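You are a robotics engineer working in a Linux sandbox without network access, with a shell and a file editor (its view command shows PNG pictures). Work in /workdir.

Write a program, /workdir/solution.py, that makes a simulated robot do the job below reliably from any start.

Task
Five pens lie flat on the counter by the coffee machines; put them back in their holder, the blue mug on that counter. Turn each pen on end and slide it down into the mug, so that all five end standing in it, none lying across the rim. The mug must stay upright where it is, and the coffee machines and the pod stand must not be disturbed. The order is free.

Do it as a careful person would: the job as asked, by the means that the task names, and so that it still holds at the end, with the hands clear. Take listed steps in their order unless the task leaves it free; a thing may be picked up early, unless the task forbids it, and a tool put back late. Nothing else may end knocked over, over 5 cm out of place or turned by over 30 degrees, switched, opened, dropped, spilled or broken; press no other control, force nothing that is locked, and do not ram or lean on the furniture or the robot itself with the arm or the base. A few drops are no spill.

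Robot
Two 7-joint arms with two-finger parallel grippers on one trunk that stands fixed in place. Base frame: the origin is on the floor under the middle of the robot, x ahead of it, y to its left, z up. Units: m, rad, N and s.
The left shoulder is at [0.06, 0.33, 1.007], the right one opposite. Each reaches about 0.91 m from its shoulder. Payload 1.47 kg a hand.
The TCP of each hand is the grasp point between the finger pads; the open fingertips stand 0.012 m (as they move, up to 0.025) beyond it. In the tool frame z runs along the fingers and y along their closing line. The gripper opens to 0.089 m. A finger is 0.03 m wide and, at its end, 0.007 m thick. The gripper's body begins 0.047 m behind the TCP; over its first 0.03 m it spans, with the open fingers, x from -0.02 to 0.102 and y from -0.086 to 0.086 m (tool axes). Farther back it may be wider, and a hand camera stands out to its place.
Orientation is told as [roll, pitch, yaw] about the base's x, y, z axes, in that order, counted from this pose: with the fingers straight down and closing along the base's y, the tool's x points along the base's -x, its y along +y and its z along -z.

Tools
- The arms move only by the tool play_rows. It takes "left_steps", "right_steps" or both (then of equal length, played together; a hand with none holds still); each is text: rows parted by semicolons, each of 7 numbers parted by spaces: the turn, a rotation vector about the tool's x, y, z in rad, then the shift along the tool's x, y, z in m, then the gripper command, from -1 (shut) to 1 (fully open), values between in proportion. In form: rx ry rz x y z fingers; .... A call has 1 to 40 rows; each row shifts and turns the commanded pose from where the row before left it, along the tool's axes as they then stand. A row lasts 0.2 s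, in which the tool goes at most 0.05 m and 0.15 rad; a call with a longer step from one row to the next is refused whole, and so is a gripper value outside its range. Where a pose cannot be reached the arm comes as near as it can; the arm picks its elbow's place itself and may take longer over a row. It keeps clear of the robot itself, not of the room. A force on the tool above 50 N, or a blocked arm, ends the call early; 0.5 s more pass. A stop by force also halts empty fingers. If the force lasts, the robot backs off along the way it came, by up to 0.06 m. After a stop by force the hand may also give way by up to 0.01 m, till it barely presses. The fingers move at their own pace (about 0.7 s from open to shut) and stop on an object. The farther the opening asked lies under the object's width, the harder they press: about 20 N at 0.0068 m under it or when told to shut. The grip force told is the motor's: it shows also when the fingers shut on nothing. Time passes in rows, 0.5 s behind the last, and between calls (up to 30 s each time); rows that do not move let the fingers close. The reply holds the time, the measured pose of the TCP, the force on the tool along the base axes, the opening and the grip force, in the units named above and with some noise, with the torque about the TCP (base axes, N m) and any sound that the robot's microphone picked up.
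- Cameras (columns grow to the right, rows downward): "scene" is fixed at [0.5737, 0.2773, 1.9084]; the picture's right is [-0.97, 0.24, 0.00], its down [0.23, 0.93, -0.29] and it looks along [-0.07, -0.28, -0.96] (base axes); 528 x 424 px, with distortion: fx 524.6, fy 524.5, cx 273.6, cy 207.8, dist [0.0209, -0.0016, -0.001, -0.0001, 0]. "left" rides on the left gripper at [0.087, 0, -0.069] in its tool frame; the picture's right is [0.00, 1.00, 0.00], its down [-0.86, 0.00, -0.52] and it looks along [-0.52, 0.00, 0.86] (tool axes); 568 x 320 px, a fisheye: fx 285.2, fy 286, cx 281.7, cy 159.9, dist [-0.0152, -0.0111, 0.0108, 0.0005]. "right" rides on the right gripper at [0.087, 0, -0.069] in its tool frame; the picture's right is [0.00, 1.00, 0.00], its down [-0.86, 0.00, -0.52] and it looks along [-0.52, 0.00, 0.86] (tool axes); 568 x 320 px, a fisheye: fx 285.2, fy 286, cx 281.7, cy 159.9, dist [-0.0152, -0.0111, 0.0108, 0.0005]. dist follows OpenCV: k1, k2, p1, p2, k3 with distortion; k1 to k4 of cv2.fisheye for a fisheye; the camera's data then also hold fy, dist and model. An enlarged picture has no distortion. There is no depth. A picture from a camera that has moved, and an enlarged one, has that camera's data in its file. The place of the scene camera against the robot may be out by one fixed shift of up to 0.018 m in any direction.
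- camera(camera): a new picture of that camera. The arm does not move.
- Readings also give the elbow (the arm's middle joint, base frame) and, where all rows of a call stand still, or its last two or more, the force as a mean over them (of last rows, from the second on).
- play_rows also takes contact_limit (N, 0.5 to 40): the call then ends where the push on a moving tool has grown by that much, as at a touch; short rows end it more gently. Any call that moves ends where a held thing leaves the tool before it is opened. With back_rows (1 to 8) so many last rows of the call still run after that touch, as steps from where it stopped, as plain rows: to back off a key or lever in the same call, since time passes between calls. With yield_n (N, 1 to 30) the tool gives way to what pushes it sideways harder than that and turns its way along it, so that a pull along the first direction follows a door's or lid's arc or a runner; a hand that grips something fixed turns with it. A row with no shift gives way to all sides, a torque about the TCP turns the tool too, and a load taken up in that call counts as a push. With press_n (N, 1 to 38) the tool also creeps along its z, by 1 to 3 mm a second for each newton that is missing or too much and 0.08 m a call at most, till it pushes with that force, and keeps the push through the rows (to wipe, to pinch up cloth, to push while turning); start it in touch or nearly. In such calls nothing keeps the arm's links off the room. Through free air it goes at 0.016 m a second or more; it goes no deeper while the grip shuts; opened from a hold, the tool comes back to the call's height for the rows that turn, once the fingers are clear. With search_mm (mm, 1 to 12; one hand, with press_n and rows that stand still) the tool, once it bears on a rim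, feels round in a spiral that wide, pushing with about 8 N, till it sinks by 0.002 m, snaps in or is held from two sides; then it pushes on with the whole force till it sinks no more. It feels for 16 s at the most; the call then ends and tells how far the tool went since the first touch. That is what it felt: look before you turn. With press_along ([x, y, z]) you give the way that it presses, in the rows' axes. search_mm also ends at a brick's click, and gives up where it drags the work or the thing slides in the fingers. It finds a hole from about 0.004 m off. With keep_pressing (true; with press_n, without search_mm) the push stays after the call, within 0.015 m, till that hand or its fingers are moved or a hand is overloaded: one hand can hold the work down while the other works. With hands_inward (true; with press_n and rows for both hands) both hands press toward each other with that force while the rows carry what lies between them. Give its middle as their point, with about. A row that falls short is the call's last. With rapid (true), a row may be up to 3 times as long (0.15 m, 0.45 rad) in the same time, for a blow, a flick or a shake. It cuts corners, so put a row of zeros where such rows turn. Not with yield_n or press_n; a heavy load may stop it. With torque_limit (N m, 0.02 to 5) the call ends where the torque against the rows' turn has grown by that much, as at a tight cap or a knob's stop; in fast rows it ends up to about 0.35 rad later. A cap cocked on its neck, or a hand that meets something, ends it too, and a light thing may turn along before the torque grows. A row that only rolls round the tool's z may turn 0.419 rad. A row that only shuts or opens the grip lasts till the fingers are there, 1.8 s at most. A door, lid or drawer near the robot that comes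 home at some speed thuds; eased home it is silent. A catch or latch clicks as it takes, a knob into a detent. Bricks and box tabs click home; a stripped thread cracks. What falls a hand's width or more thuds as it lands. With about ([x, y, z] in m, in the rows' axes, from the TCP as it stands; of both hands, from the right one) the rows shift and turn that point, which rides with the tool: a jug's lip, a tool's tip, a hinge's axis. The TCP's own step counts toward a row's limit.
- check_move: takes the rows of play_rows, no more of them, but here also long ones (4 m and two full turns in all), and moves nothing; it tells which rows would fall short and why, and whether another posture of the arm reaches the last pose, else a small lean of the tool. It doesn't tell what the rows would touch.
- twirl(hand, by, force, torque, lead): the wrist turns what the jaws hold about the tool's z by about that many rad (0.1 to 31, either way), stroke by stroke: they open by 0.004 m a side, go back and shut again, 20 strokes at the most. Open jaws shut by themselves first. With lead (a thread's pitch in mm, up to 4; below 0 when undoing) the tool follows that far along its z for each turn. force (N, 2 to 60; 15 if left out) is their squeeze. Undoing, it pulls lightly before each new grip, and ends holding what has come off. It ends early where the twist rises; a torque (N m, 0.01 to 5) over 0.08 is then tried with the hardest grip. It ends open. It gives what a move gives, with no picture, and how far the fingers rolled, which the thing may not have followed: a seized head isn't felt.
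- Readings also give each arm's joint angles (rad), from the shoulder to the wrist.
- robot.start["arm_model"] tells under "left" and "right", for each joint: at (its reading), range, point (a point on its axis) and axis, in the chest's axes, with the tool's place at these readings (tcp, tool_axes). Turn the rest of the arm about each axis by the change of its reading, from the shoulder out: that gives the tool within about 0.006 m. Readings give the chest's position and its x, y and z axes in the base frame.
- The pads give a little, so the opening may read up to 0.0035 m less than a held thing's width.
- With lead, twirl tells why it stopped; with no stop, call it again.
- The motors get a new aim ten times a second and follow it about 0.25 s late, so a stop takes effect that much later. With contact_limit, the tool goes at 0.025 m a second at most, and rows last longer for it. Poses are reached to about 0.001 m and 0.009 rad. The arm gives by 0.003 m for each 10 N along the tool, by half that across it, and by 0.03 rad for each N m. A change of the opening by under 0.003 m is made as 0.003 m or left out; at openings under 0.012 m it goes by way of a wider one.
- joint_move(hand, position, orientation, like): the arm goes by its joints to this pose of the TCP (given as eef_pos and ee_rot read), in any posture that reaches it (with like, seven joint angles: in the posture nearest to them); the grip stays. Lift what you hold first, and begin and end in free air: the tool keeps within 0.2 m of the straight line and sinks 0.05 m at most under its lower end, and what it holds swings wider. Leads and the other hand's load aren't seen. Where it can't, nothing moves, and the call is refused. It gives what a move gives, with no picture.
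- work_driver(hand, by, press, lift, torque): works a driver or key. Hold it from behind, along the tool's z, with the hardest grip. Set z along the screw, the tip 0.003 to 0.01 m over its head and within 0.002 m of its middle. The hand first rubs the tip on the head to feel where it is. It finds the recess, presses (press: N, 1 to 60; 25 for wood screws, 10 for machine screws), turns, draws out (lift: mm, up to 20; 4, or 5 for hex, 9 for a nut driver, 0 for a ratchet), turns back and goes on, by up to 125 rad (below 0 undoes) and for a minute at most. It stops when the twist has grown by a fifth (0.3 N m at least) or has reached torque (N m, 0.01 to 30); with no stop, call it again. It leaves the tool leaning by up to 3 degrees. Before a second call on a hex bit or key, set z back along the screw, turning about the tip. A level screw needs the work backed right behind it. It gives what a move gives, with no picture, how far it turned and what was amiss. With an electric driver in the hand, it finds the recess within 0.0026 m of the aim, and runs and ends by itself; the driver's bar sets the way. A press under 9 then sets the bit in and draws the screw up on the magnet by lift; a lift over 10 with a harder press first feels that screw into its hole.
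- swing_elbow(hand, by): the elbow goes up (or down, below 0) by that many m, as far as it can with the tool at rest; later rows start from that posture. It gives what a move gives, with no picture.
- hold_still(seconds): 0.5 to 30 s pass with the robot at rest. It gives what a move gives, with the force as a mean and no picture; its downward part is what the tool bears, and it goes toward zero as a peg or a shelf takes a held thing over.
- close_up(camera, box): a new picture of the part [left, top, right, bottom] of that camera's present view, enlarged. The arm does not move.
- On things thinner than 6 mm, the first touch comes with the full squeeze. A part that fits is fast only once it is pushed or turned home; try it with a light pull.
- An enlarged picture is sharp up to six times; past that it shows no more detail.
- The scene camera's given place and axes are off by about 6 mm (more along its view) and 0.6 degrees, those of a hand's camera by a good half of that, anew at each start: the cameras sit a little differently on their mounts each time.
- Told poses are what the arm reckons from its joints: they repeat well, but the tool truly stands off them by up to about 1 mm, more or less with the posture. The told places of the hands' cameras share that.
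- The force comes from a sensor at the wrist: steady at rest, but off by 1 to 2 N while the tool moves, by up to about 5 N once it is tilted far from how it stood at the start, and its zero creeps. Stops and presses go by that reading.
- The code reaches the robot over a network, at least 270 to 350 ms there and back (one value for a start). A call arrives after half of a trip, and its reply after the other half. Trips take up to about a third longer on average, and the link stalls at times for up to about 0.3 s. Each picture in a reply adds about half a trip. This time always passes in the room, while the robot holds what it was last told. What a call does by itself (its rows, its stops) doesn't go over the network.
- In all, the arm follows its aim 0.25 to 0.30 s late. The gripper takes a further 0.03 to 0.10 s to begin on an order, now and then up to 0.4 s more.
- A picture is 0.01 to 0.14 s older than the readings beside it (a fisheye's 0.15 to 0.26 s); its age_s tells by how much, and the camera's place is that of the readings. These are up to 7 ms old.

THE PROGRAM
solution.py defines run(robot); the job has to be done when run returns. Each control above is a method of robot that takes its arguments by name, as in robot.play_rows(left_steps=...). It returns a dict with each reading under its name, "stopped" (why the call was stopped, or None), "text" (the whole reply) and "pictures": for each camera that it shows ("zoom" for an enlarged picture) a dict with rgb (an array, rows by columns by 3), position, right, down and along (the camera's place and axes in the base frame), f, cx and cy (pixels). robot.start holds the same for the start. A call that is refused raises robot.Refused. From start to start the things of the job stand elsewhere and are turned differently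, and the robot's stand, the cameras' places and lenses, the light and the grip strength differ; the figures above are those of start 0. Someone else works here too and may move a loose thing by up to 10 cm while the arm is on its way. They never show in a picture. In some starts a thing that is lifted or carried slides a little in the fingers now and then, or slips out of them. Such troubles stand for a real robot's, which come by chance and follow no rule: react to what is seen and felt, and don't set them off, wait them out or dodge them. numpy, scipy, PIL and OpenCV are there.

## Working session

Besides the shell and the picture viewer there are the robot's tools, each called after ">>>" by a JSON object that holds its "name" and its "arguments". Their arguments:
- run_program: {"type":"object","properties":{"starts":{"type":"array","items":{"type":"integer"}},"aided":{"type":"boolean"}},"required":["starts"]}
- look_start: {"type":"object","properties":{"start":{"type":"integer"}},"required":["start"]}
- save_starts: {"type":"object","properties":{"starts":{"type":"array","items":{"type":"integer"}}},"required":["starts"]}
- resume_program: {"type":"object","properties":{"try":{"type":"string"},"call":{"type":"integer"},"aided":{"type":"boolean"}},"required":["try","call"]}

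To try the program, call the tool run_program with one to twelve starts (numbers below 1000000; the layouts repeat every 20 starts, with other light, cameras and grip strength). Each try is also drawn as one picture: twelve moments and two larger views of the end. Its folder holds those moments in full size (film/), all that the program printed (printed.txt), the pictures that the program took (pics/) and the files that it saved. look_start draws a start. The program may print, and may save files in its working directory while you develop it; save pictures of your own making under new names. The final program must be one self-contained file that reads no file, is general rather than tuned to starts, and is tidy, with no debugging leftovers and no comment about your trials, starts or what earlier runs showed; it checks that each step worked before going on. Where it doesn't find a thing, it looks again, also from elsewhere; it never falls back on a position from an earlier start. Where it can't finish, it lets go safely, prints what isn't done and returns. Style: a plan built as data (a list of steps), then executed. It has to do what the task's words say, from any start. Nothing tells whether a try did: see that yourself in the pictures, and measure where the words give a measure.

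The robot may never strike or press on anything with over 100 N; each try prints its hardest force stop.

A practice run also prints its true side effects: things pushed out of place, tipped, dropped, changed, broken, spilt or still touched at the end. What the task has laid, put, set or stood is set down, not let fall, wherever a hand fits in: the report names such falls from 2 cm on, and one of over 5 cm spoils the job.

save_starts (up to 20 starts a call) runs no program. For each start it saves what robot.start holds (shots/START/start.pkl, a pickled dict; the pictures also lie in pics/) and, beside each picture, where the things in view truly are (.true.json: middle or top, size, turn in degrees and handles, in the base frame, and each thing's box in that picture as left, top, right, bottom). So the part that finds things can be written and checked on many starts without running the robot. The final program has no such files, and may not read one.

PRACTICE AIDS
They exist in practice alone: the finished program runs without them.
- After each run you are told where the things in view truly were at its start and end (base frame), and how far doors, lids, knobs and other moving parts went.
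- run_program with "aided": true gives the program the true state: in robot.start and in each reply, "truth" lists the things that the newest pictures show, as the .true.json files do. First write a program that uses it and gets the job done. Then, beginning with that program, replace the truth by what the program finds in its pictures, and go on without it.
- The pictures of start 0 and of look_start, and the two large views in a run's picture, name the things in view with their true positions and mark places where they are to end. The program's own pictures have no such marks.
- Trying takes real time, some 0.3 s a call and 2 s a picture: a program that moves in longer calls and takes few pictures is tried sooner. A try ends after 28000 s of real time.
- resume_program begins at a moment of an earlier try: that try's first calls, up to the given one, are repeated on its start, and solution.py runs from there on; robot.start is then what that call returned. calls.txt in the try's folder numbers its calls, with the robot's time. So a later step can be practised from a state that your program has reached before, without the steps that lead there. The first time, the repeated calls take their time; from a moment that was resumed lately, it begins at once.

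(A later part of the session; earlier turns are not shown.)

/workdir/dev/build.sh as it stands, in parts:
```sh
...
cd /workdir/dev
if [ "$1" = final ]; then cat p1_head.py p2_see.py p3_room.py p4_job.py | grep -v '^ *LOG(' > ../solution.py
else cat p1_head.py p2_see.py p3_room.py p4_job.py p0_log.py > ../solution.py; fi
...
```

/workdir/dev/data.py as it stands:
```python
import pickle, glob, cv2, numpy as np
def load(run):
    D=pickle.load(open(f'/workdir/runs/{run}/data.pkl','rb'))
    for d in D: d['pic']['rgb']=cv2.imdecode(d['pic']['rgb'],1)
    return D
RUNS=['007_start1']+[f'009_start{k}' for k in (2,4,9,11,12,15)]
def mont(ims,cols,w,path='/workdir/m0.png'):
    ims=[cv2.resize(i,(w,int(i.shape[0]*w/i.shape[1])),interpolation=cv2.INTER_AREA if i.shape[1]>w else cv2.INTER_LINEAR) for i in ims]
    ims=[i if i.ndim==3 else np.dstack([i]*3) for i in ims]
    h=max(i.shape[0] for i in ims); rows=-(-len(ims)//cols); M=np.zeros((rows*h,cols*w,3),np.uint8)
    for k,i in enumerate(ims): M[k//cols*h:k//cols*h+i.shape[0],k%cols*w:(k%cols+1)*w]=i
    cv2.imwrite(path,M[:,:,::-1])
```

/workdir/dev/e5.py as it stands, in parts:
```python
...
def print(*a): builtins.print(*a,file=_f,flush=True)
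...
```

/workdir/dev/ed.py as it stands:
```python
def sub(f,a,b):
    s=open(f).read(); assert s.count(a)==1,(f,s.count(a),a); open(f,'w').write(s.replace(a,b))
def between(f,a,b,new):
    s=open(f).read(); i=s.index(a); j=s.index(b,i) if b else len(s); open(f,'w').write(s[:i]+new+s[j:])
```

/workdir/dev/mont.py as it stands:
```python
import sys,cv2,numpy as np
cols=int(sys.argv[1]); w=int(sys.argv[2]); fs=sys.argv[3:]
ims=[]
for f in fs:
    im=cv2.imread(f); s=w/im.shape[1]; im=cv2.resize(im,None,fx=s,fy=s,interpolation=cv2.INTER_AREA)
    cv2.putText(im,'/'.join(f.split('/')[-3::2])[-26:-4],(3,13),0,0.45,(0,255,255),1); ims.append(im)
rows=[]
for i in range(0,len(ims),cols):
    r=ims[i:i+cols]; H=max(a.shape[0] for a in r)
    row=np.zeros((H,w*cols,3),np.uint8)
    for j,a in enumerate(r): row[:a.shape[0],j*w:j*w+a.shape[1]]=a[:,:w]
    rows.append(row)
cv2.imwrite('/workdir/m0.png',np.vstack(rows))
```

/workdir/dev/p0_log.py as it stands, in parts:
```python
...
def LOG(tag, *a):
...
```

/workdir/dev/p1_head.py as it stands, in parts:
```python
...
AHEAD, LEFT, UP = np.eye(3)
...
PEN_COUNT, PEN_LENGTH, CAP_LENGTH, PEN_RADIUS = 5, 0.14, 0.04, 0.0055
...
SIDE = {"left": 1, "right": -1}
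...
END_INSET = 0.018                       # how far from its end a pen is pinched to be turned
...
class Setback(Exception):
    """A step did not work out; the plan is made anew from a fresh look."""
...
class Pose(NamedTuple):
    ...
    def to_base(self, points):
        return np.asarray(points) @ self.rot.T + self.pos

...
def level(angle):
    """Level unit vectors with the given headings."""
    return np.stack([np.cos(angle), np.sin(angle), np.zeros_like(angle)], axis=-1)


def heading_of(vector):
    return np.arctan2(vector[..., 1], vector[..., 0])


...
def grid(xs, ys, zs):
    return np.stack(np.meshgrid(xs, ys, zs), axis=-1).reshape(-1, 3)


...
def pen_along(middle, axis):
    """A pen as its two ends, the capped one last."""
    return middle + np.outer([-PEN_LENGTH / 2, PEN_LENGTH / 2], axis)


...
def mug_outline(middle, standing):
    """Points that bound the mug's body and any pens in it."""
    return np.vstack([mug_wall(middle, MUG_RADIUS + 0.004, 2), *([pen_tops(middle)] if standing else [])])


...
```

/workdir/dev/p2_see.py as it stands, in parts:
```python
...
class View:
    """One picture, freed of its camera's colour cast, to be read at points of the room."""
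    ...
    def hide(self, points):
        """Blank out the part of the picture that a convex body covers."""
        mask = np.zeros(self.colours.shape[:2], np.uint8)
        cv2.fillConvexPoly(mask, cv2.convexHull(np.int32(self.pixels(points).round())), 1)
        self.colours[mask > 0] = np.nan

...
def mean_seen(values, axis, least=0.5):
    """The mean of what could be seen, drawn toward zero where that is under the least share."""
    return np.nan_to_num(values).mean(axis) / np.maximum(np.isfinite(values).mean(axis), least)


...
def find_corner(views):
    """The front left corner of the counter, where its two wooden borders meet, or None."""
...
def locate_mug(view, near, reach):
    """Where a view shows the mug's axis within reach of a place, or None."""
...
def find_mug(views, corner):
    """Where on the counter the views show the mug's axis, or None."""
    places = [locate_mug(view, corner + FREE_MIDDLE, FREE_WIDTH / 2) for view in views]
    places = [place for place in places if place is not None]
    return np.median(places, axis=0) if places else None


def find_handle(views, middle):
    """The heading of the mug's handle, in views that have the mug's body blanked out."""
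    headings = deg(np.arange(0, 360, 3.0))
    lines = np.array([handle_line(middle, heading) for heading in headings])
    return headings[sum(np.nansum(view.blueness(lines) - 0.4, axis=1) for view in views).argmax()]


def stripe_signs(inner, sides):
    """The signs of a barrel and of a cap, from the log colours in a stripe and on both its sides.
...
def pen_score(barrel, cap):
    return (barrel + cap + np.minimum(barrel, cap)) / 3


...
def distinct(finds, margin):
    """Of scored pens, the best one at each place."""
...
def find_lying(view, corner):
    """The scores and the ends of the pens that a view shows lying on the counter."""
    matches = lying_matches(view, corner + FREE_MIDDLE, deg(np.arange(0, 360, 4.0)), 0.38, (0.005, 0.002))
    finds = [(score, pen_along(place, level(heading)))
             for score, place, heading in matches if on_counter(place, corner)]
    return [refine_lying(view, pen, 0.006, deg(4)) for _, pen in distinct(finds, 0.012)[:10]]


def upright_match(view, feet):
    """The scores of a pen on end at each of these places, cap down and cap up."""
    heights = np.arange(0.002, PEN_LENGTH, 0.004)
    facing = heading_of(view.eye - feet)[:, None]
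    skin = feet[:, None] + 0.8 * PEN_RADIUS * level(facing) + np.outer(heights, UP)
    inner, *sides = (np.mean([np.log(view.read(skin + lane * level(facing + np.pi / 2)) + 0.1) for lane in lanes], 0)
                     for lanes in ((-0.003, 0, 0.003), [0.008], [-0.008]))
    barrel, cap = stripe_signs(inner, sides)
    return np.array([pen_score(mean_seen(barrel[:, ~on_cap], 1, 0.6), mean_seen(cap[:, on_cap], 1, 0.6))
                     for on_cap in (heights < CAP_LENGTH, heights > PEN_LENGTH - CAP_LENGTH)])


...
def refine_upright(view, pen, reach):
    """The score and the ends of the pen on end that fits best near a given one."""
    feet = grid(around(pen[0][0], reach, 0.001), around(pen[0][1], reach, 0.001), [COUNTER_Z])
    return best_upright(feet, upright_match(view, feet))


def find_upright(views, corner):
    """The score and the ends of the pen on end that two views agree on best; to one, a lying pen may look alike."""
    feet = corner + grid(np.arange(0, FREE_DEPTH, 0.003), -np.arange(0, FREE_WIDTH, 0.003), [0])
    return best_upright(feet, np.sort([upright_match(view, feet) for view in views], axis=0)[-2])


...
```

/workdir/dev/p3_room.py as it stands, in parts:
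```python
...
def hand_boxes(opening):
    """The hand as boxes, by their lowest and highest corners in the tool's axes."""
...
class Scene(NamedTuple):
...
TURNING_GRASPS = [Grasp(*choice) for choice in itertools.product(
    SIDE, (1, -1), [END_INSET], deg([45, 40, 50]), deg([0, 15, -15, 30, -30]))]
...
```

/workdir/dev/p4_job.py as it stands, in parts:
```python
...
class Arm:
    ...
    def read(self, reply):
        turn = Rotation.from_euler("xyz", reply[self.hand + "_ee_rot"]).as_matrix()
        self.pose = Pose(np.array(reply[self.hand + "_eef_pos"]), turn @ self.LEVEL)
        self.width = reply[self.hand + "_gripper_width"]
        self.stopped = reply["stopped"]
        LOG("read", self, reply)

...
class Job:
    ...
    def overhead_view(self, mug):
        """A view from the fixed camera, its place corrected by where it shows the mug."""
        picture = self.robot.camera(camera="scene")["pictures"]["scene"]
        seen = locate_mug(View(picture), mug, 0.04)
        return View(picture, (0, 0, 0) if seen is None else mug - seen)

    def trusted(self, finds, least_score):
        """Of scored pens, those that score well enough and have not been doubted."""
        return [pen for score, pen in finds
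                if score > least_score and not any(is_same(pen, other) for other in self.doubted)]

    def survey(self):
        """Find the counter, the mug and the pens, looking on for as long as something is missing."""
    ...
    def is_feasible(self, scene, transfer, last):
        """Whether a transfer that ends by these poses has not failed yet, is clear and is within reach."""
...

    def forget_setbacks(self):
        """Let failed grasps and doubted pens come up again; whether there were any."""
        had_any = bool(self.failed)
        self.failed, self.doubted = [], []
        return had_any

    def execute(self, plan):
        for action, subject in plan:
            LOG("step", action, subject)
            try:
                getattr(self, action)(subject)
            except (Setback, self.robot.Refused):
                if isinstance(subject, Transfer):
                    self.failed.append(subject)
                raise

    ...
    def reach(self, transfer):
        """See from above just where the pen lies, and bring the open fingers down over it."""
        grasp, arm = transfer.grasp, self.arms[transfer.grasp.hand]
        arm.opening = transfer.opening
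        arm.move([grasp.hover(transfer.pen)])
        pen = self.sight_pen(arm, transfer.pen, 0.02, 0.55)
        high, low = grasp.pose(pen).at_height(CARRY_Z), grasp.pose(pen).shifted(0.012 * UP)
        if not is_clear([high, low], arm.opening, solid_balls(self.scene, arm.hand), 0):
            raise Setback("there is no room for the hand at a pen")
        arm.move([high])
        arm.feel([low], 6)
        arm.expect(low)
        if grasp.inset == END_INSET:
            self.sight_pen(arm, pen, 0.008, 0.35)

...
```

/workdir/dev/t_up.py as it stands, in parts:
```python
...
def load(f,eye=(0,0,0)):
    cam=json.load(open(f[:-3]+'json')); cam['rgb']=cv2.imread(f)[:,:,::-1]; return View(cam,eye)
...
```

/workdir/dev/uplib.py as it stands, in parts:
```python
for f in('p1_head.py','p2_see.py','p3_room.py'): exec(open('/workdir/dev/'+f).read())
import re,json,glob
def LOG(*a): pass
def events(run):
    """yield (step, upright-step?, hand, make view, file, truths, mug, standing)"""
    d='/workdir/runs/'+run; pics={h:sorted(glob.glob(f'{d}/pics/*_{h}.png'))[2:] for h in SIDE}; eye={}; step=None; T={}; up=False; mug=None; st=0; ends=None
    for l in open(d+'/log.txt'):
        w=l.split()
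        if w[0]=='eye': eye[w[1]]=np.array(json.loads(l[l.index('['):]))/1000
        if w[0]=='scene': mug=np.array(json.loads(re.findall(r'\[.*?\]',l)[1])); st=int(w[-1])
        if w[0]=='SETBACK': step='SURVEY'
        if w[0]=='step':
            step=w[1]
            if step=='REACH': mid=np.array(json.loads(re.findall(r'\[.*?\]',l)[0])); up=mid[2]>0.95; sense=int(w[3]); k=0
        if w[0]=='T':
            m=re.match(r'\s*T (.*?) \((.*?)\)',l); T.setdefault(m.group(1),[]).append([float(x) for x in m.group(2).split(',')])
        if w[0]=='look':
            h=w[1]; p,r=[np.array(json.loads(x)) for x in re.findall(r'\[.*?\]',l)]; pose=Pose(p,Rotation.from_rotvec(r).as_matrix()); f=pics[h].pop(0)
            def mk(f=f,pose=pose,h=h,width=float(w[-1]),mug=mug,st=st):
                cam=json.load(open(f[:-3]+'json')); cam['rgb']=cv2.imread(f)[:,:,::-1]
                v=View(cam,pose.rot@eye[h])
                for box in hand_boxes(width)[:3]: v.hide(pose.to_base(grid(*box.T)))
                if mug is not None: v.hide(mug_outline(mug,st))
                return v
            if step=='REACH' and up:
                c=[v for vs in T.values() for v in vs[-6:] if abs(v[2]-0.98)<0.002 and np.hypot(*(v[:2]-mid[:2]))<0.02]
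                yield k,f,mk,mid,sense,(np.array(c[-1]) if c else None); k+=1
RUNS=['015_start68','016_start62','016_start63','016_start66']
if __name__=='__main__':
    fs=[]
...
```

View /workdir/m0.png

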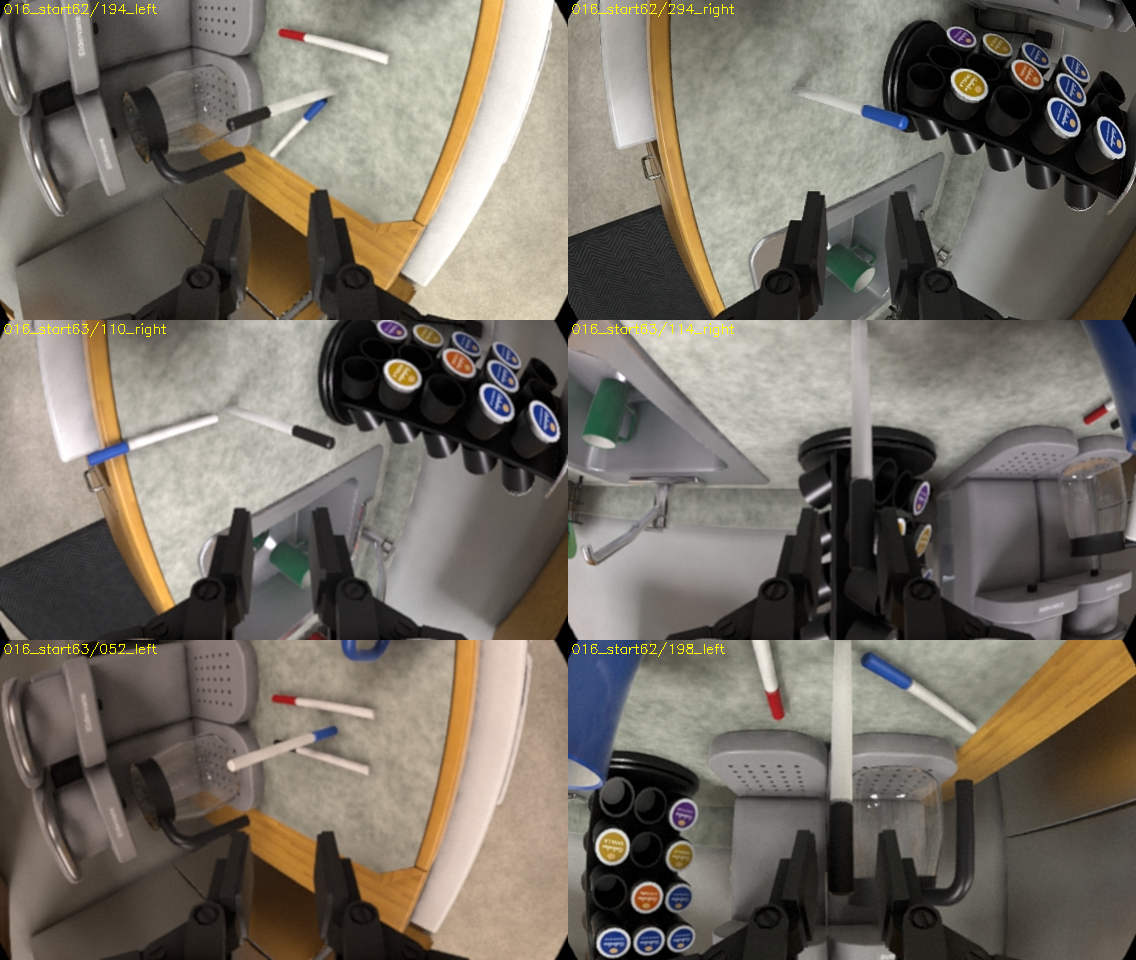

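```bash
cd /workdir/dev; cat > t_up2.py <<'E'
exec(open('uplib.py').read().split("if __name__")[0])
data=[(k,mk(),mid,sense,t) for run in RUNS for k,f,mk,mid,sense,t in events(run)]
def variant(lo,top,skin_r,soft):
    def upright_match(view, feet):
        heights = np.arange(0.002, PEN_LENGTH, 0.004)
        facing = heading_of(view.eye - feet)[:, None]
        out=np.full(len(heights),skin_r)
        if top: heights=np.r_[heights,0.14,0.14,0.14]; out=np.r_[out,0.003,0,-0.003]
        skin = feet[:, None] + out[:,None] * level(facing) + np.outer(heights, UP)
        inner, *sides = (np.mean([np.log(view.read(skin + lane * level(facing + np.pi / 2)) + 0.1) for lane in lanes], 0)
                         for lanes in ((-0.003, 0, 0.003), [0.008], [-0.008]))
        barrel, cap = stripe_signs(inner, sides)
        if soft: barrel=(1-soft)*barrel+soft*np.clip((inner.min(-1)+0.7)/0.3,-1,1)
        return np.array([pen_score(mean_seen(barrel[:, ~on_cap&(heights>lo)], 1, 0.6), mean_seen(cap[:, on_cap], 1, 0.6))
                         for on_cap in (heights < CAP_LENGTH, heights > PEN_LENGTH - CAP_LENGTH)])
    return upright_match
for args in[(0,0,.0044,0),(.04,0,.0044,0),(.06,0,.0044,0),(.04,1,.0044,0),(.06,1,.0044,0),(0,0,.0044,.5),(0.04,0,.0044,.5),(0.04,1,.0044,.5)]:
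    upright_match=variant(*args); out=[]
    for k,v,mid,sense,t in data:
        if k==0:
            s,pen=refine_upright(v,pen_along(mid,-sense*UP),0.02); out.append('%s%.2f/%.0f'%('u' if sense<0 else 'd',s,np.linalg.norm((pen[0]-t[:3])[:2])*1000))
    print(args,' '.join(out))
E
python t_up2.py
```

```text
(0, 0, 0.0044, 0) d0.86/2 d0.90/1 d0.90/1 u0.88/8 d0.86/4 u0.65/17 d0.87/1 u0.65/11 u0.70/12 d0.92/1
(0.04, 0, 0.0044, 0) d0.86/2 d0.90/1 d0.90/1 u0.96/1 d0.86/4 u0.81/3 d0.87/1 u0.77/2 u0.77/3 d0.92/1
(0.06, 0, 0.0044, 0) d0.93/2 d0.95/2 d0.94/2 u0.96/1 d0.88/3 u0.82/3 d0.87/1 u0.80/1 u0.75/3 d0.94/1
(0.04, 1, 0.0044, 0) d0.87/2 d0.91/1 d0.90/1 u0.95/1 d0.84/4 u0.81/3 d0.88/1 u0.75/1 u0.74/3 d0.93/1
(0.06, 1, 0.0044, 0) d0.92/2 d0.96/2 d0.94/2 u0.95/1 d0.86/1 u0.82/3 d0.88/1 u0.78/1 u0.73/2 d0.95/1
(0, 0, 0.0044, 0.5) d0.91/2 d0.95/2 d0.94/1 u0.94/2 d0.92/4 u0.80/3 d0.90/1 u0.81/6 u0.84/8 d0.96/1
(0.04, 0, 0.0044, 0.5) d0.91/2 d0.95/2 d0.94/1 u0.98/1 d0.92/4 u0.89/3 d0.90/1 u0.89/2 u0.88/3 d0.96/1
(0.04, 1, 0.0044, 0.5) d0.91/2 d0.95/2 d0.94/2 u0.96/1 d0.91/3 u0.89/3 d0.90/1 u0.86/1 u0.85/3 d0.96/1
```

```bash
cd /workdir/dev; python - <<'E'
exec(open('ed.py').read())
sub('p2_see.py','''    return np.array([pen_score(mean_seen(barrel[:, ~on_cap], 1, 0.6), mean_seen(cap[:, on_cap], 1, 0.6))
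                     for on_cap in (heights < CAP_LENGTH, heights > PEN_LENGTH - CAP_LENGTH)])''','''    foot, top = heights < CAP_LENGTH, heights > PEN_LENGTH - CAP_LENGTH     # a barrel's foot is too shaded to count
    return np.array([pen_score(mean_seen(barrel[:, ~foot & ~on_cap], 1, 0.6), mean_seen(cap[:, on_cap], 1, 0.6))
                     for on_cap in (foot, top)])''')
sub('p4_job.py','if grasp.inset == END_INSET:','if grasp in TURNING_GRASPS:')
E
cd ../runs/016_start79; grep -n 'REACH\|SETBACK' log.txt | sed -n '9,19p' | cut -c1-150; awk '/REACH left -1 0.018 40 0/{f=1} f' log.txt | grep '^read\|  T.*pen\|^scene\|^finds' | cut -c1-190 | head -40
```

```text
419:step REACH left 1 0.018 45 0 [0.7352, -0.0595, 0.9155] [0.0, 0.0, 0.025] 0.028 [0.6418, 0.2425, 1.1963]
489:SETBACK INJECTED upright
512:step REACH left -1 0.018 40 0 [0.6814, 0.3387, 0.9155] [0.0, 0.0, 0.025] 0.028 [0.5813, 0.2424, 1.1938]
572:SETBACK the left arm did not get there (stopped in row 6 (left hand): the held thing left the tool; the commanded pose is now the measured one)
600:step REACH left -1 0.018 45 15 [0.7246, 0.2318, 0.9155] [-0.06, 0.0, 0.004] 0.028 [0.6418, 0.2425, 1.1963]
618:SETBACK the left arm did not get there (stopped in row 19 (left hand): the force on the tool changed by as much as was asked; the commanded pose n
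641:step REACH left -1 0.018 40 15 [0.7245, 0.2313, 0.9155] [-0.06, 0.0, 0.004] 0.028 [0.6413, 0.2424, 1.1938]
659:SETBACK the left arm did not get there (stopped in row 22 (left hand): the force on the tool changed by as much as was asked; the commanded pose n
735:step REACH left -1 0.018 50 15 [0.7236, 0.2319, 0.9155] [-0.06, 0.0, 0.004] 0.028 [0.6425, 0.2422, 1.1987]
909:step REACH right -1 0.095 45 0 [0.5771, -0.0682, 0.9155] [0.0, 0.0, 0.025] 0.028 [0.6822, -0.048, 0.968]
933:SETBACK a finger came down on something
read 339.400 left [0.6762, 0.2836, 1.1105] [0.09, 0.76, 0.62, 0.75, -1.09, 1.95, 1.81] 0.030 [-0.3, -0.2, -0.1] None
      T blue pen (0.679, 0.337, 0.915, 174.0, 89) 
      T black pen (0.723, 0.231, 0.915, -98.0, 90) 
      T blue pen (0.575, -0.108, 0.915, -90.0, 90) 
      T black pen (0.579, -0.073, 0.915, 101.0, 90) 
read 342.100 left [0.6749, 0.2818, 1.1093] [0.12, 0.78, 0.6, 0.71, -1.1, 1.98, 1.8] 0.030 [-0.2, -0.3, 0.0] None
      T blue pen (0.679, 0.337, 0.915, 174.0, 89) 
      T black pen (0.723, 0.231, 0.915, -98.0, 90) 
      T blue pen (0.575, -0.108, 0.915, -90.0, 90) 
      T black pen (0.579, -0.073, 0.915, 101.0, 90) 
read 349.600 left [0.6751, 0.2815, 0.9499] [-0.08, 0.74, 0.65, 1.25, -1.04, 1.65, 2.14] 0.030 [0.0, -0.1, 0.1] None
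      T blue pen (0.679, 0.337, 0.915, 174.0, 89) 
      T black pen (0.723, 0.231, 0.915, -98.0, 90) 
      T blue pen (0.575, -0.108, 0.915, -90.0, 90) 
      T black pen (0.579, -0.073, 0.915, 101.0, 90) 
read 352.700 left [0.6757, 0.2813, 0.9394] [-0.07, 0.75, 0.64, 1.26, -1.04, 1.64, 2.15] 0.030 [-0.1, 0.1, 0.9] stopped in row 7 (left hand): the force on the tool changed by as much as was a
      T blue pen (0.679, 0.337, 0.915, 174.0, 89) 
      T black pen (0.723, 0.231, 0.915, -98.0, 90) 
      T blue pen (0.575, -0.108, 0.915, -90.0, 90) 
      T black pen (0.579, -0.073, 0.915, 101.0, 90) 
read 353.900 left [0.6757, 0.2817, 0.9403] [-0.07, 0.75, 0.64, 1.26, -1.04, 1.64, 2.15] 0.030 [-0.1, 0.3, 0.2] None
      T blue pen (0.679, 0.337, 0.915, 174.0, 89) 
      T black pen (0.723, 0.231, 0.915, -98.0, 90) 
      T blue pen (0.575, -0.108, 0.915, -90.0, 90) 
      T black pen (0.579, -0.073, 0.915, 101.0, 90) 
read 355.400 left [0.6757, 0.2817, 0.9404] [-0.07, 0.75, 0.64, 1.26, -1.04, 1.64, 2.15] 0.011 [0.0, 0.2, 0.1] None
      T blue pen (0.68, 0.337, 0.915, 175.0, 89) [26.  1. 55.]
      T black pen (0.723, 0.231, 0.915, -98.0, 90) [-53.  50. -11.]
      T blue pen (0.575, -0.108, 0.915, -90.0, 90) [-318.  -78. -235.]
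      T black pen (0.579, -0.073, 0.915, 101.0, 90) [-291.  -76. -213.]
read 359.200 left [0.6758, 0.282, 1.1113] [0.15, 0.78, 0.54, 0.69, -1.06, 1.97, 1.8] 0.011 [-0.1, 0.0, 0.2] None
      T blue pen (0.68, 0.338, 1.086, 176.0, 89) [27.  1. 56.]
      T black pen (0.723, 0.231, 0.915, -98.0, 90) [-163.   49.  119.]
      T blue pen (0.575, -0.108, 0.915, -90.0, 90) [-428.  -79. -105.]
      T black pen (0.579, -0.073, 0.915, 101.0, 90) [-402.  -77.  -82.]
read 368.300 left [0.5816, 0.2421, 1.1696] [0.94, -0.48, -0.67, 2.21, -0.68, 0.51, -2.65] 0.011 [-0.2, -0.2, 0.5] None
      T blue pen (0.607, 0.238, 1.111, -90.0, 2) [28.  0. 57.]
      T black pen (0.723, 0.231, 0.915, -98.0, 90) [104.  12. 272.]
      T blue pen (0.575, -0.108, 0.915, -90.0, 90) [ 163. -346.  202.]
      T black pen (0.579, -0.073, 0.915, 101.0, 90) [ 164. -311.  201.]
```

```bash
cd /workdir/runs/016_start79; sed -n 550,660p log.txt | grep '^read\|^held\|^step\|^scene' | cut -c1-135; sed -n 909,935p log.txt | grep '^read\|T .*pen' | cut -c1-135 | tail -12; python - <<'E'
import re
n={'left':2,'right':2}
import glob
pics={h:sorted(glob.glob(f'pics/*_{h}.png')) for h in n}
for i,l in enumerate(open('log.txt')):
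    if l.startswith('look'):
        h=l.split()[1]
        if 600<i<660 or 735<i<760 or 909<i<933: print(i,pics[h][n[h]])
        n[h]+=1
E
```

```text
read 359.200 left [0.6758, 0.282, 1.1113] [0.15, 0.78, 0.54, 0.69, -1.06, 1.97, 1.8] 0.011 [-0.1, 0.0, 0.2] None
read 368.300 left [0.5816, 0.2421, 1.1696] [0.94, -0.48, -0.67, 2.21, -0.68, 0.51, -2.65] 0.011 [-0.2, -0.2, 0.5] None
read 369.500 left [0.5817, 0.2421, 1.1941] [0.96, -0.49, -0.66, 2.15, -0.65, 0.57, -2.68] 0.011 [0.3, 0.0, -0.1] None
held 1.037 -2.792 2.737 3.166
read 372.200 left [0.5852, 0.2413, 1.0808] [0.87, -0.37, -0.72, 2.37, -0.76, 0.27, -2.56] 0.000 [-0.2, 0.2, 0.2] stopped in row 6 (left
read 373.600 left [0.5852, 0.2413, 1.0805] [0.87, -0.37, -0.72, 2.37, -0.76, 0.27, -2.56] 0.021 [-0.1, 0.2, 0.2] None
read 376.000 left [0.5407, 0.2484, 1.1506] [0.85, -0.61, -0.58, 2.34, -0.73, 0.56, -2.61] 0.021 [0.0, 0.1, 0.2] None
read 378.000 left [0.4741, 0.2598, 1.2005] [0.81, -0.85, -0.42, 2.36, -0.69, 0.81, -2.63] 0.028 [0.1, -0.1, 0.2] None
read 382.000 left [0.451, 0.2805, 1.2003] [0.36, -0.86, -0.21, 2.44, -0.06, 0.72, -0.13] 0.028 [0.0, 0.0, 0.0] None
scene [0.524, 0.362, 0.91] [0.5995, 0.089, 0.0] 168.000 5 0
step REACH left -1 0.018 45 15 [0.7246, 0.2318, 0.9155] [-0.06, 0.0, 0.004] 0.028 [0.6418, 0.2425, 1.1963]
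read 400.100 left [0.6654, 0.2371, 1.1096] [0.03, -0.02, 0.16, 1.99, -0.5, 0.47, 0.68] 0.028 [0.1, -0.2, 0.1] None
read 401.900 left [0.6635, 0.2391, 1.1096] [0.03, -0.03, 0.16, 2.0, -0.49, 0.47, 0.67] 0.028 [0.1, -0.1, 0.3] None
read 406.800 left [0.6646, 0.2374, 1.0285] [0.02, 0.05, 0.13, 2.11, -0.75, 0.28, 0.92] 0.028 [0.1, -0.3, 0.5] stopped in row 19 (left h
read 409.400 left [0.622, 0.2333, 1.1011] [0.05, -0.16, 0.15, 2.15, -0.49, 0.44, 0.7] 0.028 [0.1, -0.1, -0.3] None
read 412.600 left [0.4745, 0.2589, 1.1999] [0.17, -0.69, 0.08, 2.31, -0.29, 0.8, 0.5] 0.028 [0.2, -0.2, 0.0] None
read 414.400 left [0.4508, 0.2798, 1.1993] [0.36, -0.86, -0.22, 2.44, -0.06, 0.72, -0.14] 0.028 [0.2, 0.0, -0.2] None
scene [0.524, 0.362, 0.91] [0.5998, 0.0888, 0.0] 168.000 5 0
step REACH left -1 0.018 40 15 [0.7245, 0.2313, 0.9155] [-0.06, 0.0, 0.004] 0.028 [0.6413, 0.2424, 1.1938]
read 432.900 left [0.6686, 0.2387, 1.1106] [0.13, 0.01, 0.06, 1.9, -0.36, 0.58, 0.55] 0.028 [0.1, 0.1, 0.0] None
read 435.400 left [0.6673, 0.2382, 1.11] [0.14, 0.01, 0.06, 1.9, -0.38, 0.6, 0.58] 0.028 [0.2, -0.1, 0.4] None
read 440.800 left [0.6668, 0.237, 1.014] [0.14, 0.09, 0.03, 2.06, -0.56, 0.37, 0.77] 0.028 [-0.1, 0.0, 0.5] stopped in row 22 (left han
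read 443.200 left [0.6274, 0.2327, 1.0904] [0.15, -0.11, 0.06, 2.08, -0.43, 0.54, 0.65] 0.028 [0.3, 0.0, -0.1] None
read 641.300 right [0.5973, -0.0652, 0.9503] [0.09, 0.16, 0.32, 2.15, -1.31, 0.2, 1.42] 0.027 [-0.3, 0.1, -0.1] None
      T blue pen (0.254, 0.25, 0.005, -79.0, 90) 
      T black pen (0.616, 0.085, 0.979, 55.0, 29) 
      T blue pen (0.575, -0.108, 0.915, -90.0, 90) 
      T black pen (0.649, -0.037, 0.915, 104.0, 90) 
read 643.200 right [0.5965, -0.0649, 0.9485] [0.1, 0.17, 0.31, 2.15, -1.35, 0.19, 1.45] 0.027 [-0.6, -0.4, 1.0] stopped in row 4 (right
      T blue pen (0.254, 0.25, 0.005, -79.0, 90) 
      T black pen (0.616, 0.085, 0.979, 55.0, 29) 
      T blue pen (0.575, -0.108, 0.915, -90.0, 90) 
      T black pen (0.649, -0.037, 0.915, 104.0, 90) 
read 645.600 right [0.5553, -0.0743, 1.0197] [0.09, -0.12, 0.36, 2.32, -0.77, 0.22, 0.96] 0.027 [-0.3, -0.7, -0.3] None
      T blue pen (0.254, 0.25, 0.005, -79.0, 90) 
605 pics/216_left.png
633 pics/223_left.png
634 pics/224_right.png
646 pics/234_left.png
740 pics/265_left.png
752 pics/268_left.png
914 pics/306_right.png
```

```bash
cd /workdir/runs/016_start79; sed -n 565,690p log.txt | grep '^read\|T blue pen (0.[^5]\|T blue pen (0.5[^7]\|^finds' | cut -c1-200 | awk '/^read/{t=$2; next} {print t, $0}' | uniq -f1 | head -20; python ../../dev/mont.py 2 568 pics/223_left.png pics/234_left.png
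```

```text
372.200       T blue pen (0.61, 0.238, 0.98, -90.0, 0) [59.  1. 86.]
373.600       T blue pen (0.61, 0.238, 0.98, -90.0, 0) 
382.000 finds ((0.970 0.725 0.232 172) (0.950 0.577 -0.068 -168) (0.930 0.687 0.170 0) (0.910 0.573 -0.104 -179) (0.880 0.649 0.415 79) (0.560 0.544 0.087 96) (0.460 0.546 0.204 -100))
400.100       T blue pen (0.61, 0.238, 0.98, -90.0, 0) 
406.800       T blue pen (0.61, 0.237, 0.98, -90.0, 0) 
414.400 finds ((0.980 0.725 0.231 172) (0.950 0.577 -0.068 -168) (0.950 0.688 0.170 0) (0.920 0.573 -0.103 -178) (0.890 0.650 0.417 80) (0.550 0.544 0.092 96) (0.450 0.533 -0.140 89))
432.900       T blue pen (0.61, 0.237, 0.98, -90.0, 0) 
440.800       T blue pen (0.597, 0.235, 0.979, -90.0, 11) 
443.200       T blue pen (0.254, 0.25, 0.005, -79.0, 90) 
447.600 finds ((0.970 0.725 0.231 171) (0.950 0.577 -0.068 -168) (0.950 0.688 0.171 -1) (0.910 0.573 -0.104 -179) (0.560 0.544 0.092 95) (0.480 0.533 -0.139 91) (0.430 0.807 0.333 98))
463.100       T blue pen (0.254, 0.25, 0.005, -79.0, 90) 
```

View /workdir/m0.png

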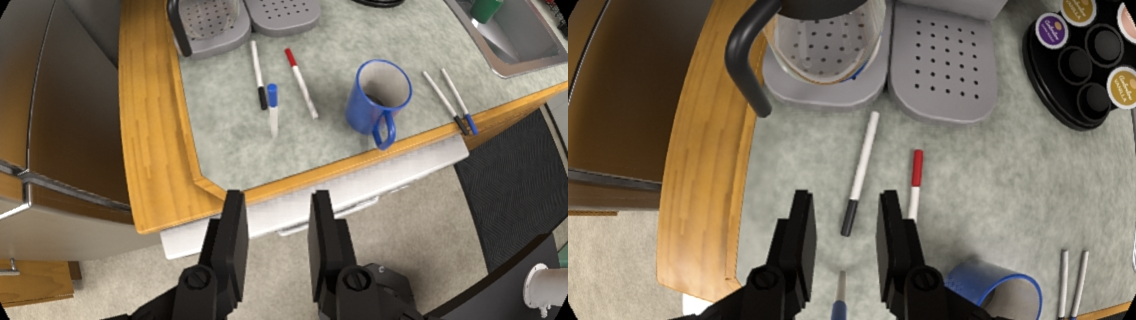

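```bash
cd /workdir/dev; cat > t_up3.py <<'E'
exec(open('uplib.py').read().split("def events")[0])
import sys
from multiprocessing import Pool
def surveys(run):
    d='/workdir/runs/'+run; pics={h:sorted(glob.glob(f'{d}/pics/*_{h}.png'))[2:] for h in SIDE}; eye={}; T={}; cur=[]
    scenes=sorted(glob.glob(f'{d}/pics/*_scene.png'))
    for l in open(d+'/log.txt'):
        w=l.split()
        if w[0]=='eye': eye[w[1]]=np.array(json.loads(l[l.index('['):]))/1000
        if w[0] in('step','SETBACK'): cur=[]
        if w[0]=='T':
            m=re.match(r'\s*T (.*?) \((.*?)\)',l); v=[float(x) for x in m.group(2).split(',')]
            if abs(v[2]-0.98)<0.002 and min(v[4],180-v[4])<2: T[(round(v[0],2),round(v[1],2))]=v
        if w[0]=='look':
            h=w[1]; p,r=[np.array(json.loads(x)) for x in re.findall(r'\[.*?\]',l)]; pose=Pose(p,Rotation.from_rotvec(r).as_matrix())
            cur.append((pics[h].pop(0),pose,eye[h],float(w[-1])))
        if w[0]=='scene':
            corner,mug=[np.array(json.loads(x)) for x in re.findall(r'\[.*?\]',l)]
            sc=min(f for f in scenes if f>cur[1][0])
            yield run,cur,sc,corner,mug,int(w[-1]),list(T.values()); cur=[]
def cam(f):
    c=json.load(open(f[:-3]+'json')); c['rgb']=cv2.imread(f)[:,:,::-1]; return c
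def views_of(cur,sc,mug,st):
    vs=[]
    for f,pose,eye,width in cur:
        v=View(cam(f),pose.rot@eye)
        for box in hand_boxes(width)[:3]: v.hide(pose.to_base(grid(*box.T)))
        vs.append(v)
    seen=locate_mug(View(cam(sc)),mug,0.04); vs.insert(2,View(cam(sc),(0,0,0) if seen is None else mug-seen))
    for v in vs: v.hide(mug_outline(mug,st))
    return vs
def one(a):
    run,cur,sc,corner,mug,st,T=a; vs=views_of(cur,sc,mug,st); out=[]
    for n in sorted({3,len(vs)}):
        s,pen=find_upright(vs[:n],corner)
        err=min([np.linalg.norm(pen[0][:2]-t[:2]) for t in T],default=1)
        out.append((round(float(s),2),run[4:],sc[-13:-10],n,np.round((pen[0]-corner)[:2],3).tolist(),'T%.0f'%(err*1000) if err<0.015 else 'F'))
    return out
if __name__=='__main__':
    runs=[os.path.basename(r) for r in sorted(glob.glob('/workdir/runs/01[1356]_*')) if os.path.exists(r+'/log.txt')]
    A=[a for r in runs for a in surveys(r)]
    with Pool(4) as p: R=sorted((x for o in p.map(one,A) for x in o),reverse=True)
    print(len(A)); print('true',[(r[0],r[3],r[5]) for r in R if r[5]!='F'])
    for n in(3,7): print('false',[r[:5] for r in R if r[5]=='F' and (r[3]==3)==(n==3)][:8])
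E
sed -i 's/^import re,json,glob/import re,json,glob,os/' uplib.py; nproc; time python t_up3.py
```

```text
2
210
true [(0.9, 5, 'T6'), (0.9, 3, 'T2'), (0.88, 3, 'T2'), (0.88, 3, 'T2'), (0.88, 3, 'T3'), (0.87, 3, 'T2'), (0.83, 3, 'T3'), (0.8, 5, 'T4'), (0.79, 3, 'T1'), (0.75, 3, 'T2'), (0.75, 3, 'T1'), (0.74, 3, 'T5'), (0.72, 3, 'T2'), (0.71, 3, 'T2'), (0.7, 3, 'T4'), (0.69, 3, 'T2'), (0.68, 3, 'T0'), (0.66, 3, 'T2'), (0.63, 3, 'T3'), (0.62, 3, 'T4'), (0.61, 3, 'T4'), (0.59, 3, 'T6'), (0.57, 3, 'T5'), (0.56, 3, 'T4'), (0.52, 3, 'T5'), (0.49, 3, 'T5'), (0.25, 3, 'T1')]
false [(0.63, 'start65', '047', 3, [0.078, -0.531]), (0.62, 'start65', '043', 3, [0.078, -0.531]), (0.53, 'start65', '083', 3, [0.078, -0.531]), (0.53, 'start65', '080', 3, [0.078, -0.531]), (0.42, 'start64', '011', 3, [0.018, -0.528]), (0.39, 'start37', '129', 3, [0.009, -0.291]), (0.38, 'start37', '154', 3, [0.009, -0.291]), (0.38, 'start37', '011', 3, [0.009, -0.291])]
false [(0.42, 'start79', '376', 7, [0.012, -0.579]), (0.38, 'start79', '728', 7, [0.012, -0.573]), (0.36, 'start79', '536', 7, [0.009, -0.579]), (0.34, 'start79', '650', 7, [0.012, -0.57]), (0.34, 'start79', '452', 7, [0.009, -0.579]), (0.32, 'start64', '255', 6, [0.243, -0.015]), (0.31, 'start79', '416', 7, [0.012, -0.573]), (0.31, 'start79', '350', 7, [0.009, -0.591])]
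real	2m12.242s
user	4m4.456s
sys	0m7.783s
```

```bash
cd /workdir/dev; python - <<'E'
exec(open('ed.py').read())
between('p4_job.py','    def survey(self):','    def is_feasible(','''    def survey(self):
        """Find the counter, the mug and the pens, looking on for as long as something is missing."""
        looks, standing = self.looks(), self.scene.standing
        for views in itertools.accumulate(looks):
            corner = find_corner(views)
            mug = None if corner is None else find_mug(views, corner)
            if mug is not None:
                break
        else:
            raise Setback("the mug on its counter was not found")
        seen, upright, lying = [], [], []
        for further in itertools.chain([[*views, self.overhead_view(mug)]], looks):
            seen += further
            for view in further:
                view.hide(mug_outline(mug, standing))
            LOG("upright", find_upright(seen, corner))
            upright += self.trusted([find_upright(seen, corner)], 0.45)
            for view, pen in itertools.product(seen, upright):
                view.hide(grid(*zip(pen.min(axis=0) - 0.01, pen.max(axis=0) + 0.01)))
            lying = distinct(lying + [find for view in further for find in find_lying(view, corner)], 0.015)
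            LOG("finds", [(round(s, 2), *np.round(p.mean(0)[:2], 3), round(np.degrees(heading_of(p[1] - p[0])))) for s, p in lying[:7]])
            sure = self.trusted(lying[:PEN_COUNT], 0.7)
            if len(upright + sure) + standing >= PEN_COUNT:
                break
        standing = min(standing, PEN_COUNT - len(sure))
        pens = upright + sure or self.trusted(lying, 0.5)[:PEN_COUNT - standing]
        self.scene = Scene(corner, mug, find_handle(seen, mug), pens, standing)
        LOG("scene", corner, mug, np.degrees(self.scene.handle), len(self.scene.pens), standing)

''')
E
sed -n '/^def run/,$p' p4_job.py; cd ../runs/016_start62;  grep -n 'SETBACK' log.txt | tail -1 | cut -c1-60; n=$(grep -n 'out of reach' log.txt | cut -d: -f1); sed -n "$((n-75)),$((n+1))p" log.txt | grep '^read\|^gap\|^aim\|^step' | cut -c1-150;  sed -n "$((n-7)),$((n))p" log.txt | grep ' T '
```

```text
def run(robot):
    job = Job(robot)
    for _ in range(MOST_PLANS):
        try:
            job.clear_hands()
            job.survey()
            plan = make_plan(job.scene, job.is_feasible)
            job.execute(plan)
            if job.scene.standing == PEN_COUNT or not (plan or job.forget_setbacks()):
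                break
        except (Setback, robot.Refused) as setback:
            print(f"Setback: {setback}.")
            LOG("SETBACK", str(setback))
    try:
        job.clear_hands()
    except (Setback, robot.Refused) as setback:
        print(f"Not done: the hands are not parked, as {setback}.")
    missing = PEN_COUNT - job.scene.standing
    print(f"Not done: {missing} of the pens could not be stood in the mug." if missing else "All pens are in the mug.")
1165:SETBACK the right arm did not get there (out of reach)
read 677.500 right [0.6727, -0.0707, 1.1108] [2.6, -0.7, -2.03, 1.31, 0.19, 1.09, -1.24] 0.027 [-0.3, -0.2, 0.0] None
read 679.100 right [0.6691, -0.0703, 1.1093] [2.58, -0.71, -2.02, 1.32, 0.2, 1.09, -1.26] 0.027 [-0.1, -0.1, -0.8] None
read 686.300 right [0.6687, -0.0702, 0.9501] [2.55, -0.86, -2.07, 1.59, 0.17, 0.8, -1.44] 0.027 [-0.1, -0.3, -0.6] None
step PINCH
read 689.300 right [0.6687, -0.0696, 0.9376] [2.57, -0.86, -2.09, 1.6, 0.18, 0.78, -1.47] 0.027 [-0.4, 0.0, 0.2] stopped in row 7 (right hand): the fo
read 690.300 right [0.6686, -0.07, 0.938] [2.57, -0.86, -2.09, 1.6, 0.18, 0.78, -1.46] 0.027 [-0.5, -0.4, -0.7] None
read 692.000 right [0.6688, -0.0702, 0.938] [2.56, -0.86, -2.09, 1.6, 0.18, 0.78, -1.46] 0.010 [-0.4, -0.2, -0.7] None
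step CARRY
read 696.200 right [0.729, -0.0694, 1.1099] [2.91, -0.96, -2.14, 0.74, 0.04, 1.33, -1.2] 0.010 [-0.2, -0.4, -0.9] None
read 704.700 right [0.6483, -0.0873, 1.2003] [2.3, -0.4, -1.61, 1.56, -0.67, 0.92, -2.71] 0.010 [-0.1, 0.6, -0.1] None
step AIM
read 708.000 right [0.5954, 0.0784, 1.1992] [3.02, -0.5, -1.92, 1.27, -0.88, 1.15, -2.42] 0.010 [-0.4, 0.2, -0.1] None
read 712.100 right [0.6164, 0.0813, 1.1305] [3.06, -0.86, -1.63, 1.17, -1.24, 1.42, -2.36] 0.010 [-0.2, 0.4, -0.1] None
aim right [-2.0, 1.0, 0.0]
step STAND
read 713.900 right [0.6159, 0.0827, 1.1267] [3.06, -0.86, -1.63, 1.16, -1.24, 1.42, -2.36] 0.010 [-0.3, 0.1, 0.2] None
gap (-0.011 0.014) 77.377 None
read 714.900 right [0.6158, 0.0819, 1.1287] [3.06, -0.89, -1.58, 1.16, -1.29, 1.46, -2.35] 0.010 [-0.3, 0.4, -0.4] None
read 723.800 right [0.6473, -0.0872, 1.0709] [2.28, -0.94, -1.4, 1.84, -1.41, 1.02, -0.35] 0.010 [-0.3, 0.6, 0.0] None
      T black pen (0.645, 0.056, 0.983, -21.0, 161) [ 54. -36. 134.]
      T blue pen (0.721, 0.29, 0.915, -34.0, 90) [-44. 159. 270.]
      T black pen (0.646, 0.07, 0.981, 78.0, 25) [ 50. -22. 141.]
      T blue pen (0.626, 0.085, 1.064, 13.0, 169) [22. -1. 62.]
      T black pen (0.645, 0.056, 0.983, -21.0, 161) [ 54. -35. 136.]
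```

```bash
cd /workdir/dev; python - <<'E'
exec(open('ed.py').read())
between('p4_job.py','    def forget_setbacks(self):','    def execute(','''    def forget_setbacks(self):
        """Let the doubted pens come up again, or else the failed grasps; whether there were any."""
        setbacks = self.doubted or self.failed
        were_any = bool(setbacks)
        setbacks.clear()
        return were_any

''')
sub('p4_job.py','transfer.pen, 0.02, 0.55)','transfer.pen, 0.02, 0.5)')
sub('p4_job.py','''    print(f"Not done: {missing} of the pens could not be stood in the mug." if missing else "All pens are in the mug.")''','''    print(f"Not done: {missing} of the pens could not be put in the mug." if missing > 0 else "All pens are in the mug.")''')
E
cat t_stress.py; cat t_why.py
```

```text
exec(open('t_plan.py').read().split("if __name__")[0])
import pickle
def feas(scene,t,last):
    g=t.grasp; pose=g.pose(t.pen); path=[pose.shifted(t.lift[-1]),*t.carry]
    return all(within_reach(g.hand,p) for p in [g.hover(t.pen)]+path+last) and is_clear(path,2*PEN_RADIUS,solid_balls(scene,g.hand),0.008,g.held())
rng=np.random.default_rng(int(sys.argv[2])); mode=sys.argv[1]; N=int(sys.argv[3]); bad=[]; PL={}; shifts=0; worst=0
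for n in range(N):
    k=rng.integers(20); s=truth_scene(k)
    while True:
        i=rng.integers(5); p=s.pens[i]
        if mode=='move':
            q=pen_along(p.mean(0)+rng.uniform(.05,.1)*level(rng.uniform(0,7)),level(heading_of(p[1]-p[0])+deg(rng.uniform(-25,25)))); rest=without(s.pens,p); st=0
        elif mode=='slip':
            plan=PL.get(k) or PL.setdefault(k,make_plan(s,feas)); j=[j for j,a in enumerate(plan) if a.action=='reach']; j=j[rng.integers(len(j))]
            t=plan[j].subject; st=plan[j-1].subject.standing if j else 0; rest=[x for x in (plan[j-1].subject.pens if j else s.pens) if not np.allclose(x,t.pen)]
            e=t.grasp.pose(t.pen).shifted(t.lift[1]*rng.random()).to_base(t.grasp.held()); h=heading_of(e[1]-e[0])
            q=pen_along(with_z(e.mean(0)+level(h)*rng.uniform(-.03,.005)+level(h+1.57)*rng.normal(0,.01),PEN_Z),level(h+deg(rng.normal(0,8))))
        else:
            q=pen_along(with_z(s.corner+(rng.uniform(0,.28),-rng.uniform(0,.61),0),PEN_Z),level(rng.uniform(0,7)))
            st=rng.integers(5); rest=[s.pens[j] for j in [2,4,1,3,0][st+1:]]
        B=np.vstack([solid_balls(s,'left'),pen_balls(rest)]); c=q.mean(0)-s.corner
        if (segment_distance(B[:,:3],*q)-B[:,3]).min()>PEN_RADIUS and .02<c[0]<.28 and -.6<c[1]<0 and np.linalg.norm((q.mean(0)-s.mug)[:2])>.045: break
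    s=s._replace(pens=rest+[q],standing=st); t=time.time(); plan=make_plan(s,feas); worst=max(worst,time.time()-t)
    left=plan[-1].subject.pens if plan else s.pens; shifts+=any(a.action=='lay' for a in plan)
    if left: bad.append((s,left))
print(mode,len(bad),'of',N,'shifts',shifts,'worst %.1fs'%worst)
pickle.dump([(tuple(s),l) for s,l in bad],open(f'bad_{mode}.pkl','wb'))
ims=[]
for s,left in bad[:24]:
    im=np.full((170,330,3),255,np.uint8); P=lambda p:(int((s.corner[1]-p[1])*480+20),int(160-(p[0]-s.corner[0])*480))
    cv2.line(im,P(s.corner),P(s.corner-0.61*LEFT),(0,140,200),1)
    for lo,hi in FIXTURES[:1]+FIXTURES[4:6]: cv2.rectangle(im,P(s.corner+lo),P(s.corner+hi),(120,120,120),1)
    cv2.circle(im,P(s.mug),int(.039*480),(255,0,0),2); cv2.line(im,P(s.mug+.039*level(s.handle)),P(s.mug+.078*level(s.handle)),(255,0,0),4)
    for p in s.pens: cv2.line(im,P(p[0]),P(p[1]),(0,0,255) if any(p is l for l in left) else (150,150,150),4)
    cv2.rectangle(im,(0,0),(329,169),(0,0,0),1); ims.append(im)
from data import mont
if ims: mont([i[:,:,::-1] for i in ims],4,330,f'/workdir/m_{mode}.png')
exec(open('t_stress.py').read().split("rng=")[0])
import collections
for m in('move','drop'):
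    C=collections.Counter()
    for s,l in pickle.load(open(f'bad_{m}.pkl','rb')):
        s=Scene(*s)._replace(pens=l,standing=4); key=[len(l)]
        up=list(ways_up(s,SHIFTING_GRASPS,*ROOMS[2])); key.append('up' if up else '-')
        key.append('place' if any(next(free_places(s,t),None) for t in up) else '-')
        s0=s._replace(standing=0); key.append('empty-ok' if next_steps(s0,feas)[0] else '-')
        wr=within_reach; within_reach=lambda *a:True; key.append('reach' if next_steps(s,feas)[0] else '-'); within_reach=wr
        F=FIXTURES[:]; FIXTURES[:]=F[:1]; key.append('fixt' if next_steps(s,feas)[0] else '-'); FIXTURES[:]=F
        C[tuple(key)]+=1
    print(m); [print('  ',v,k) for k,v in C.most_common()]
```

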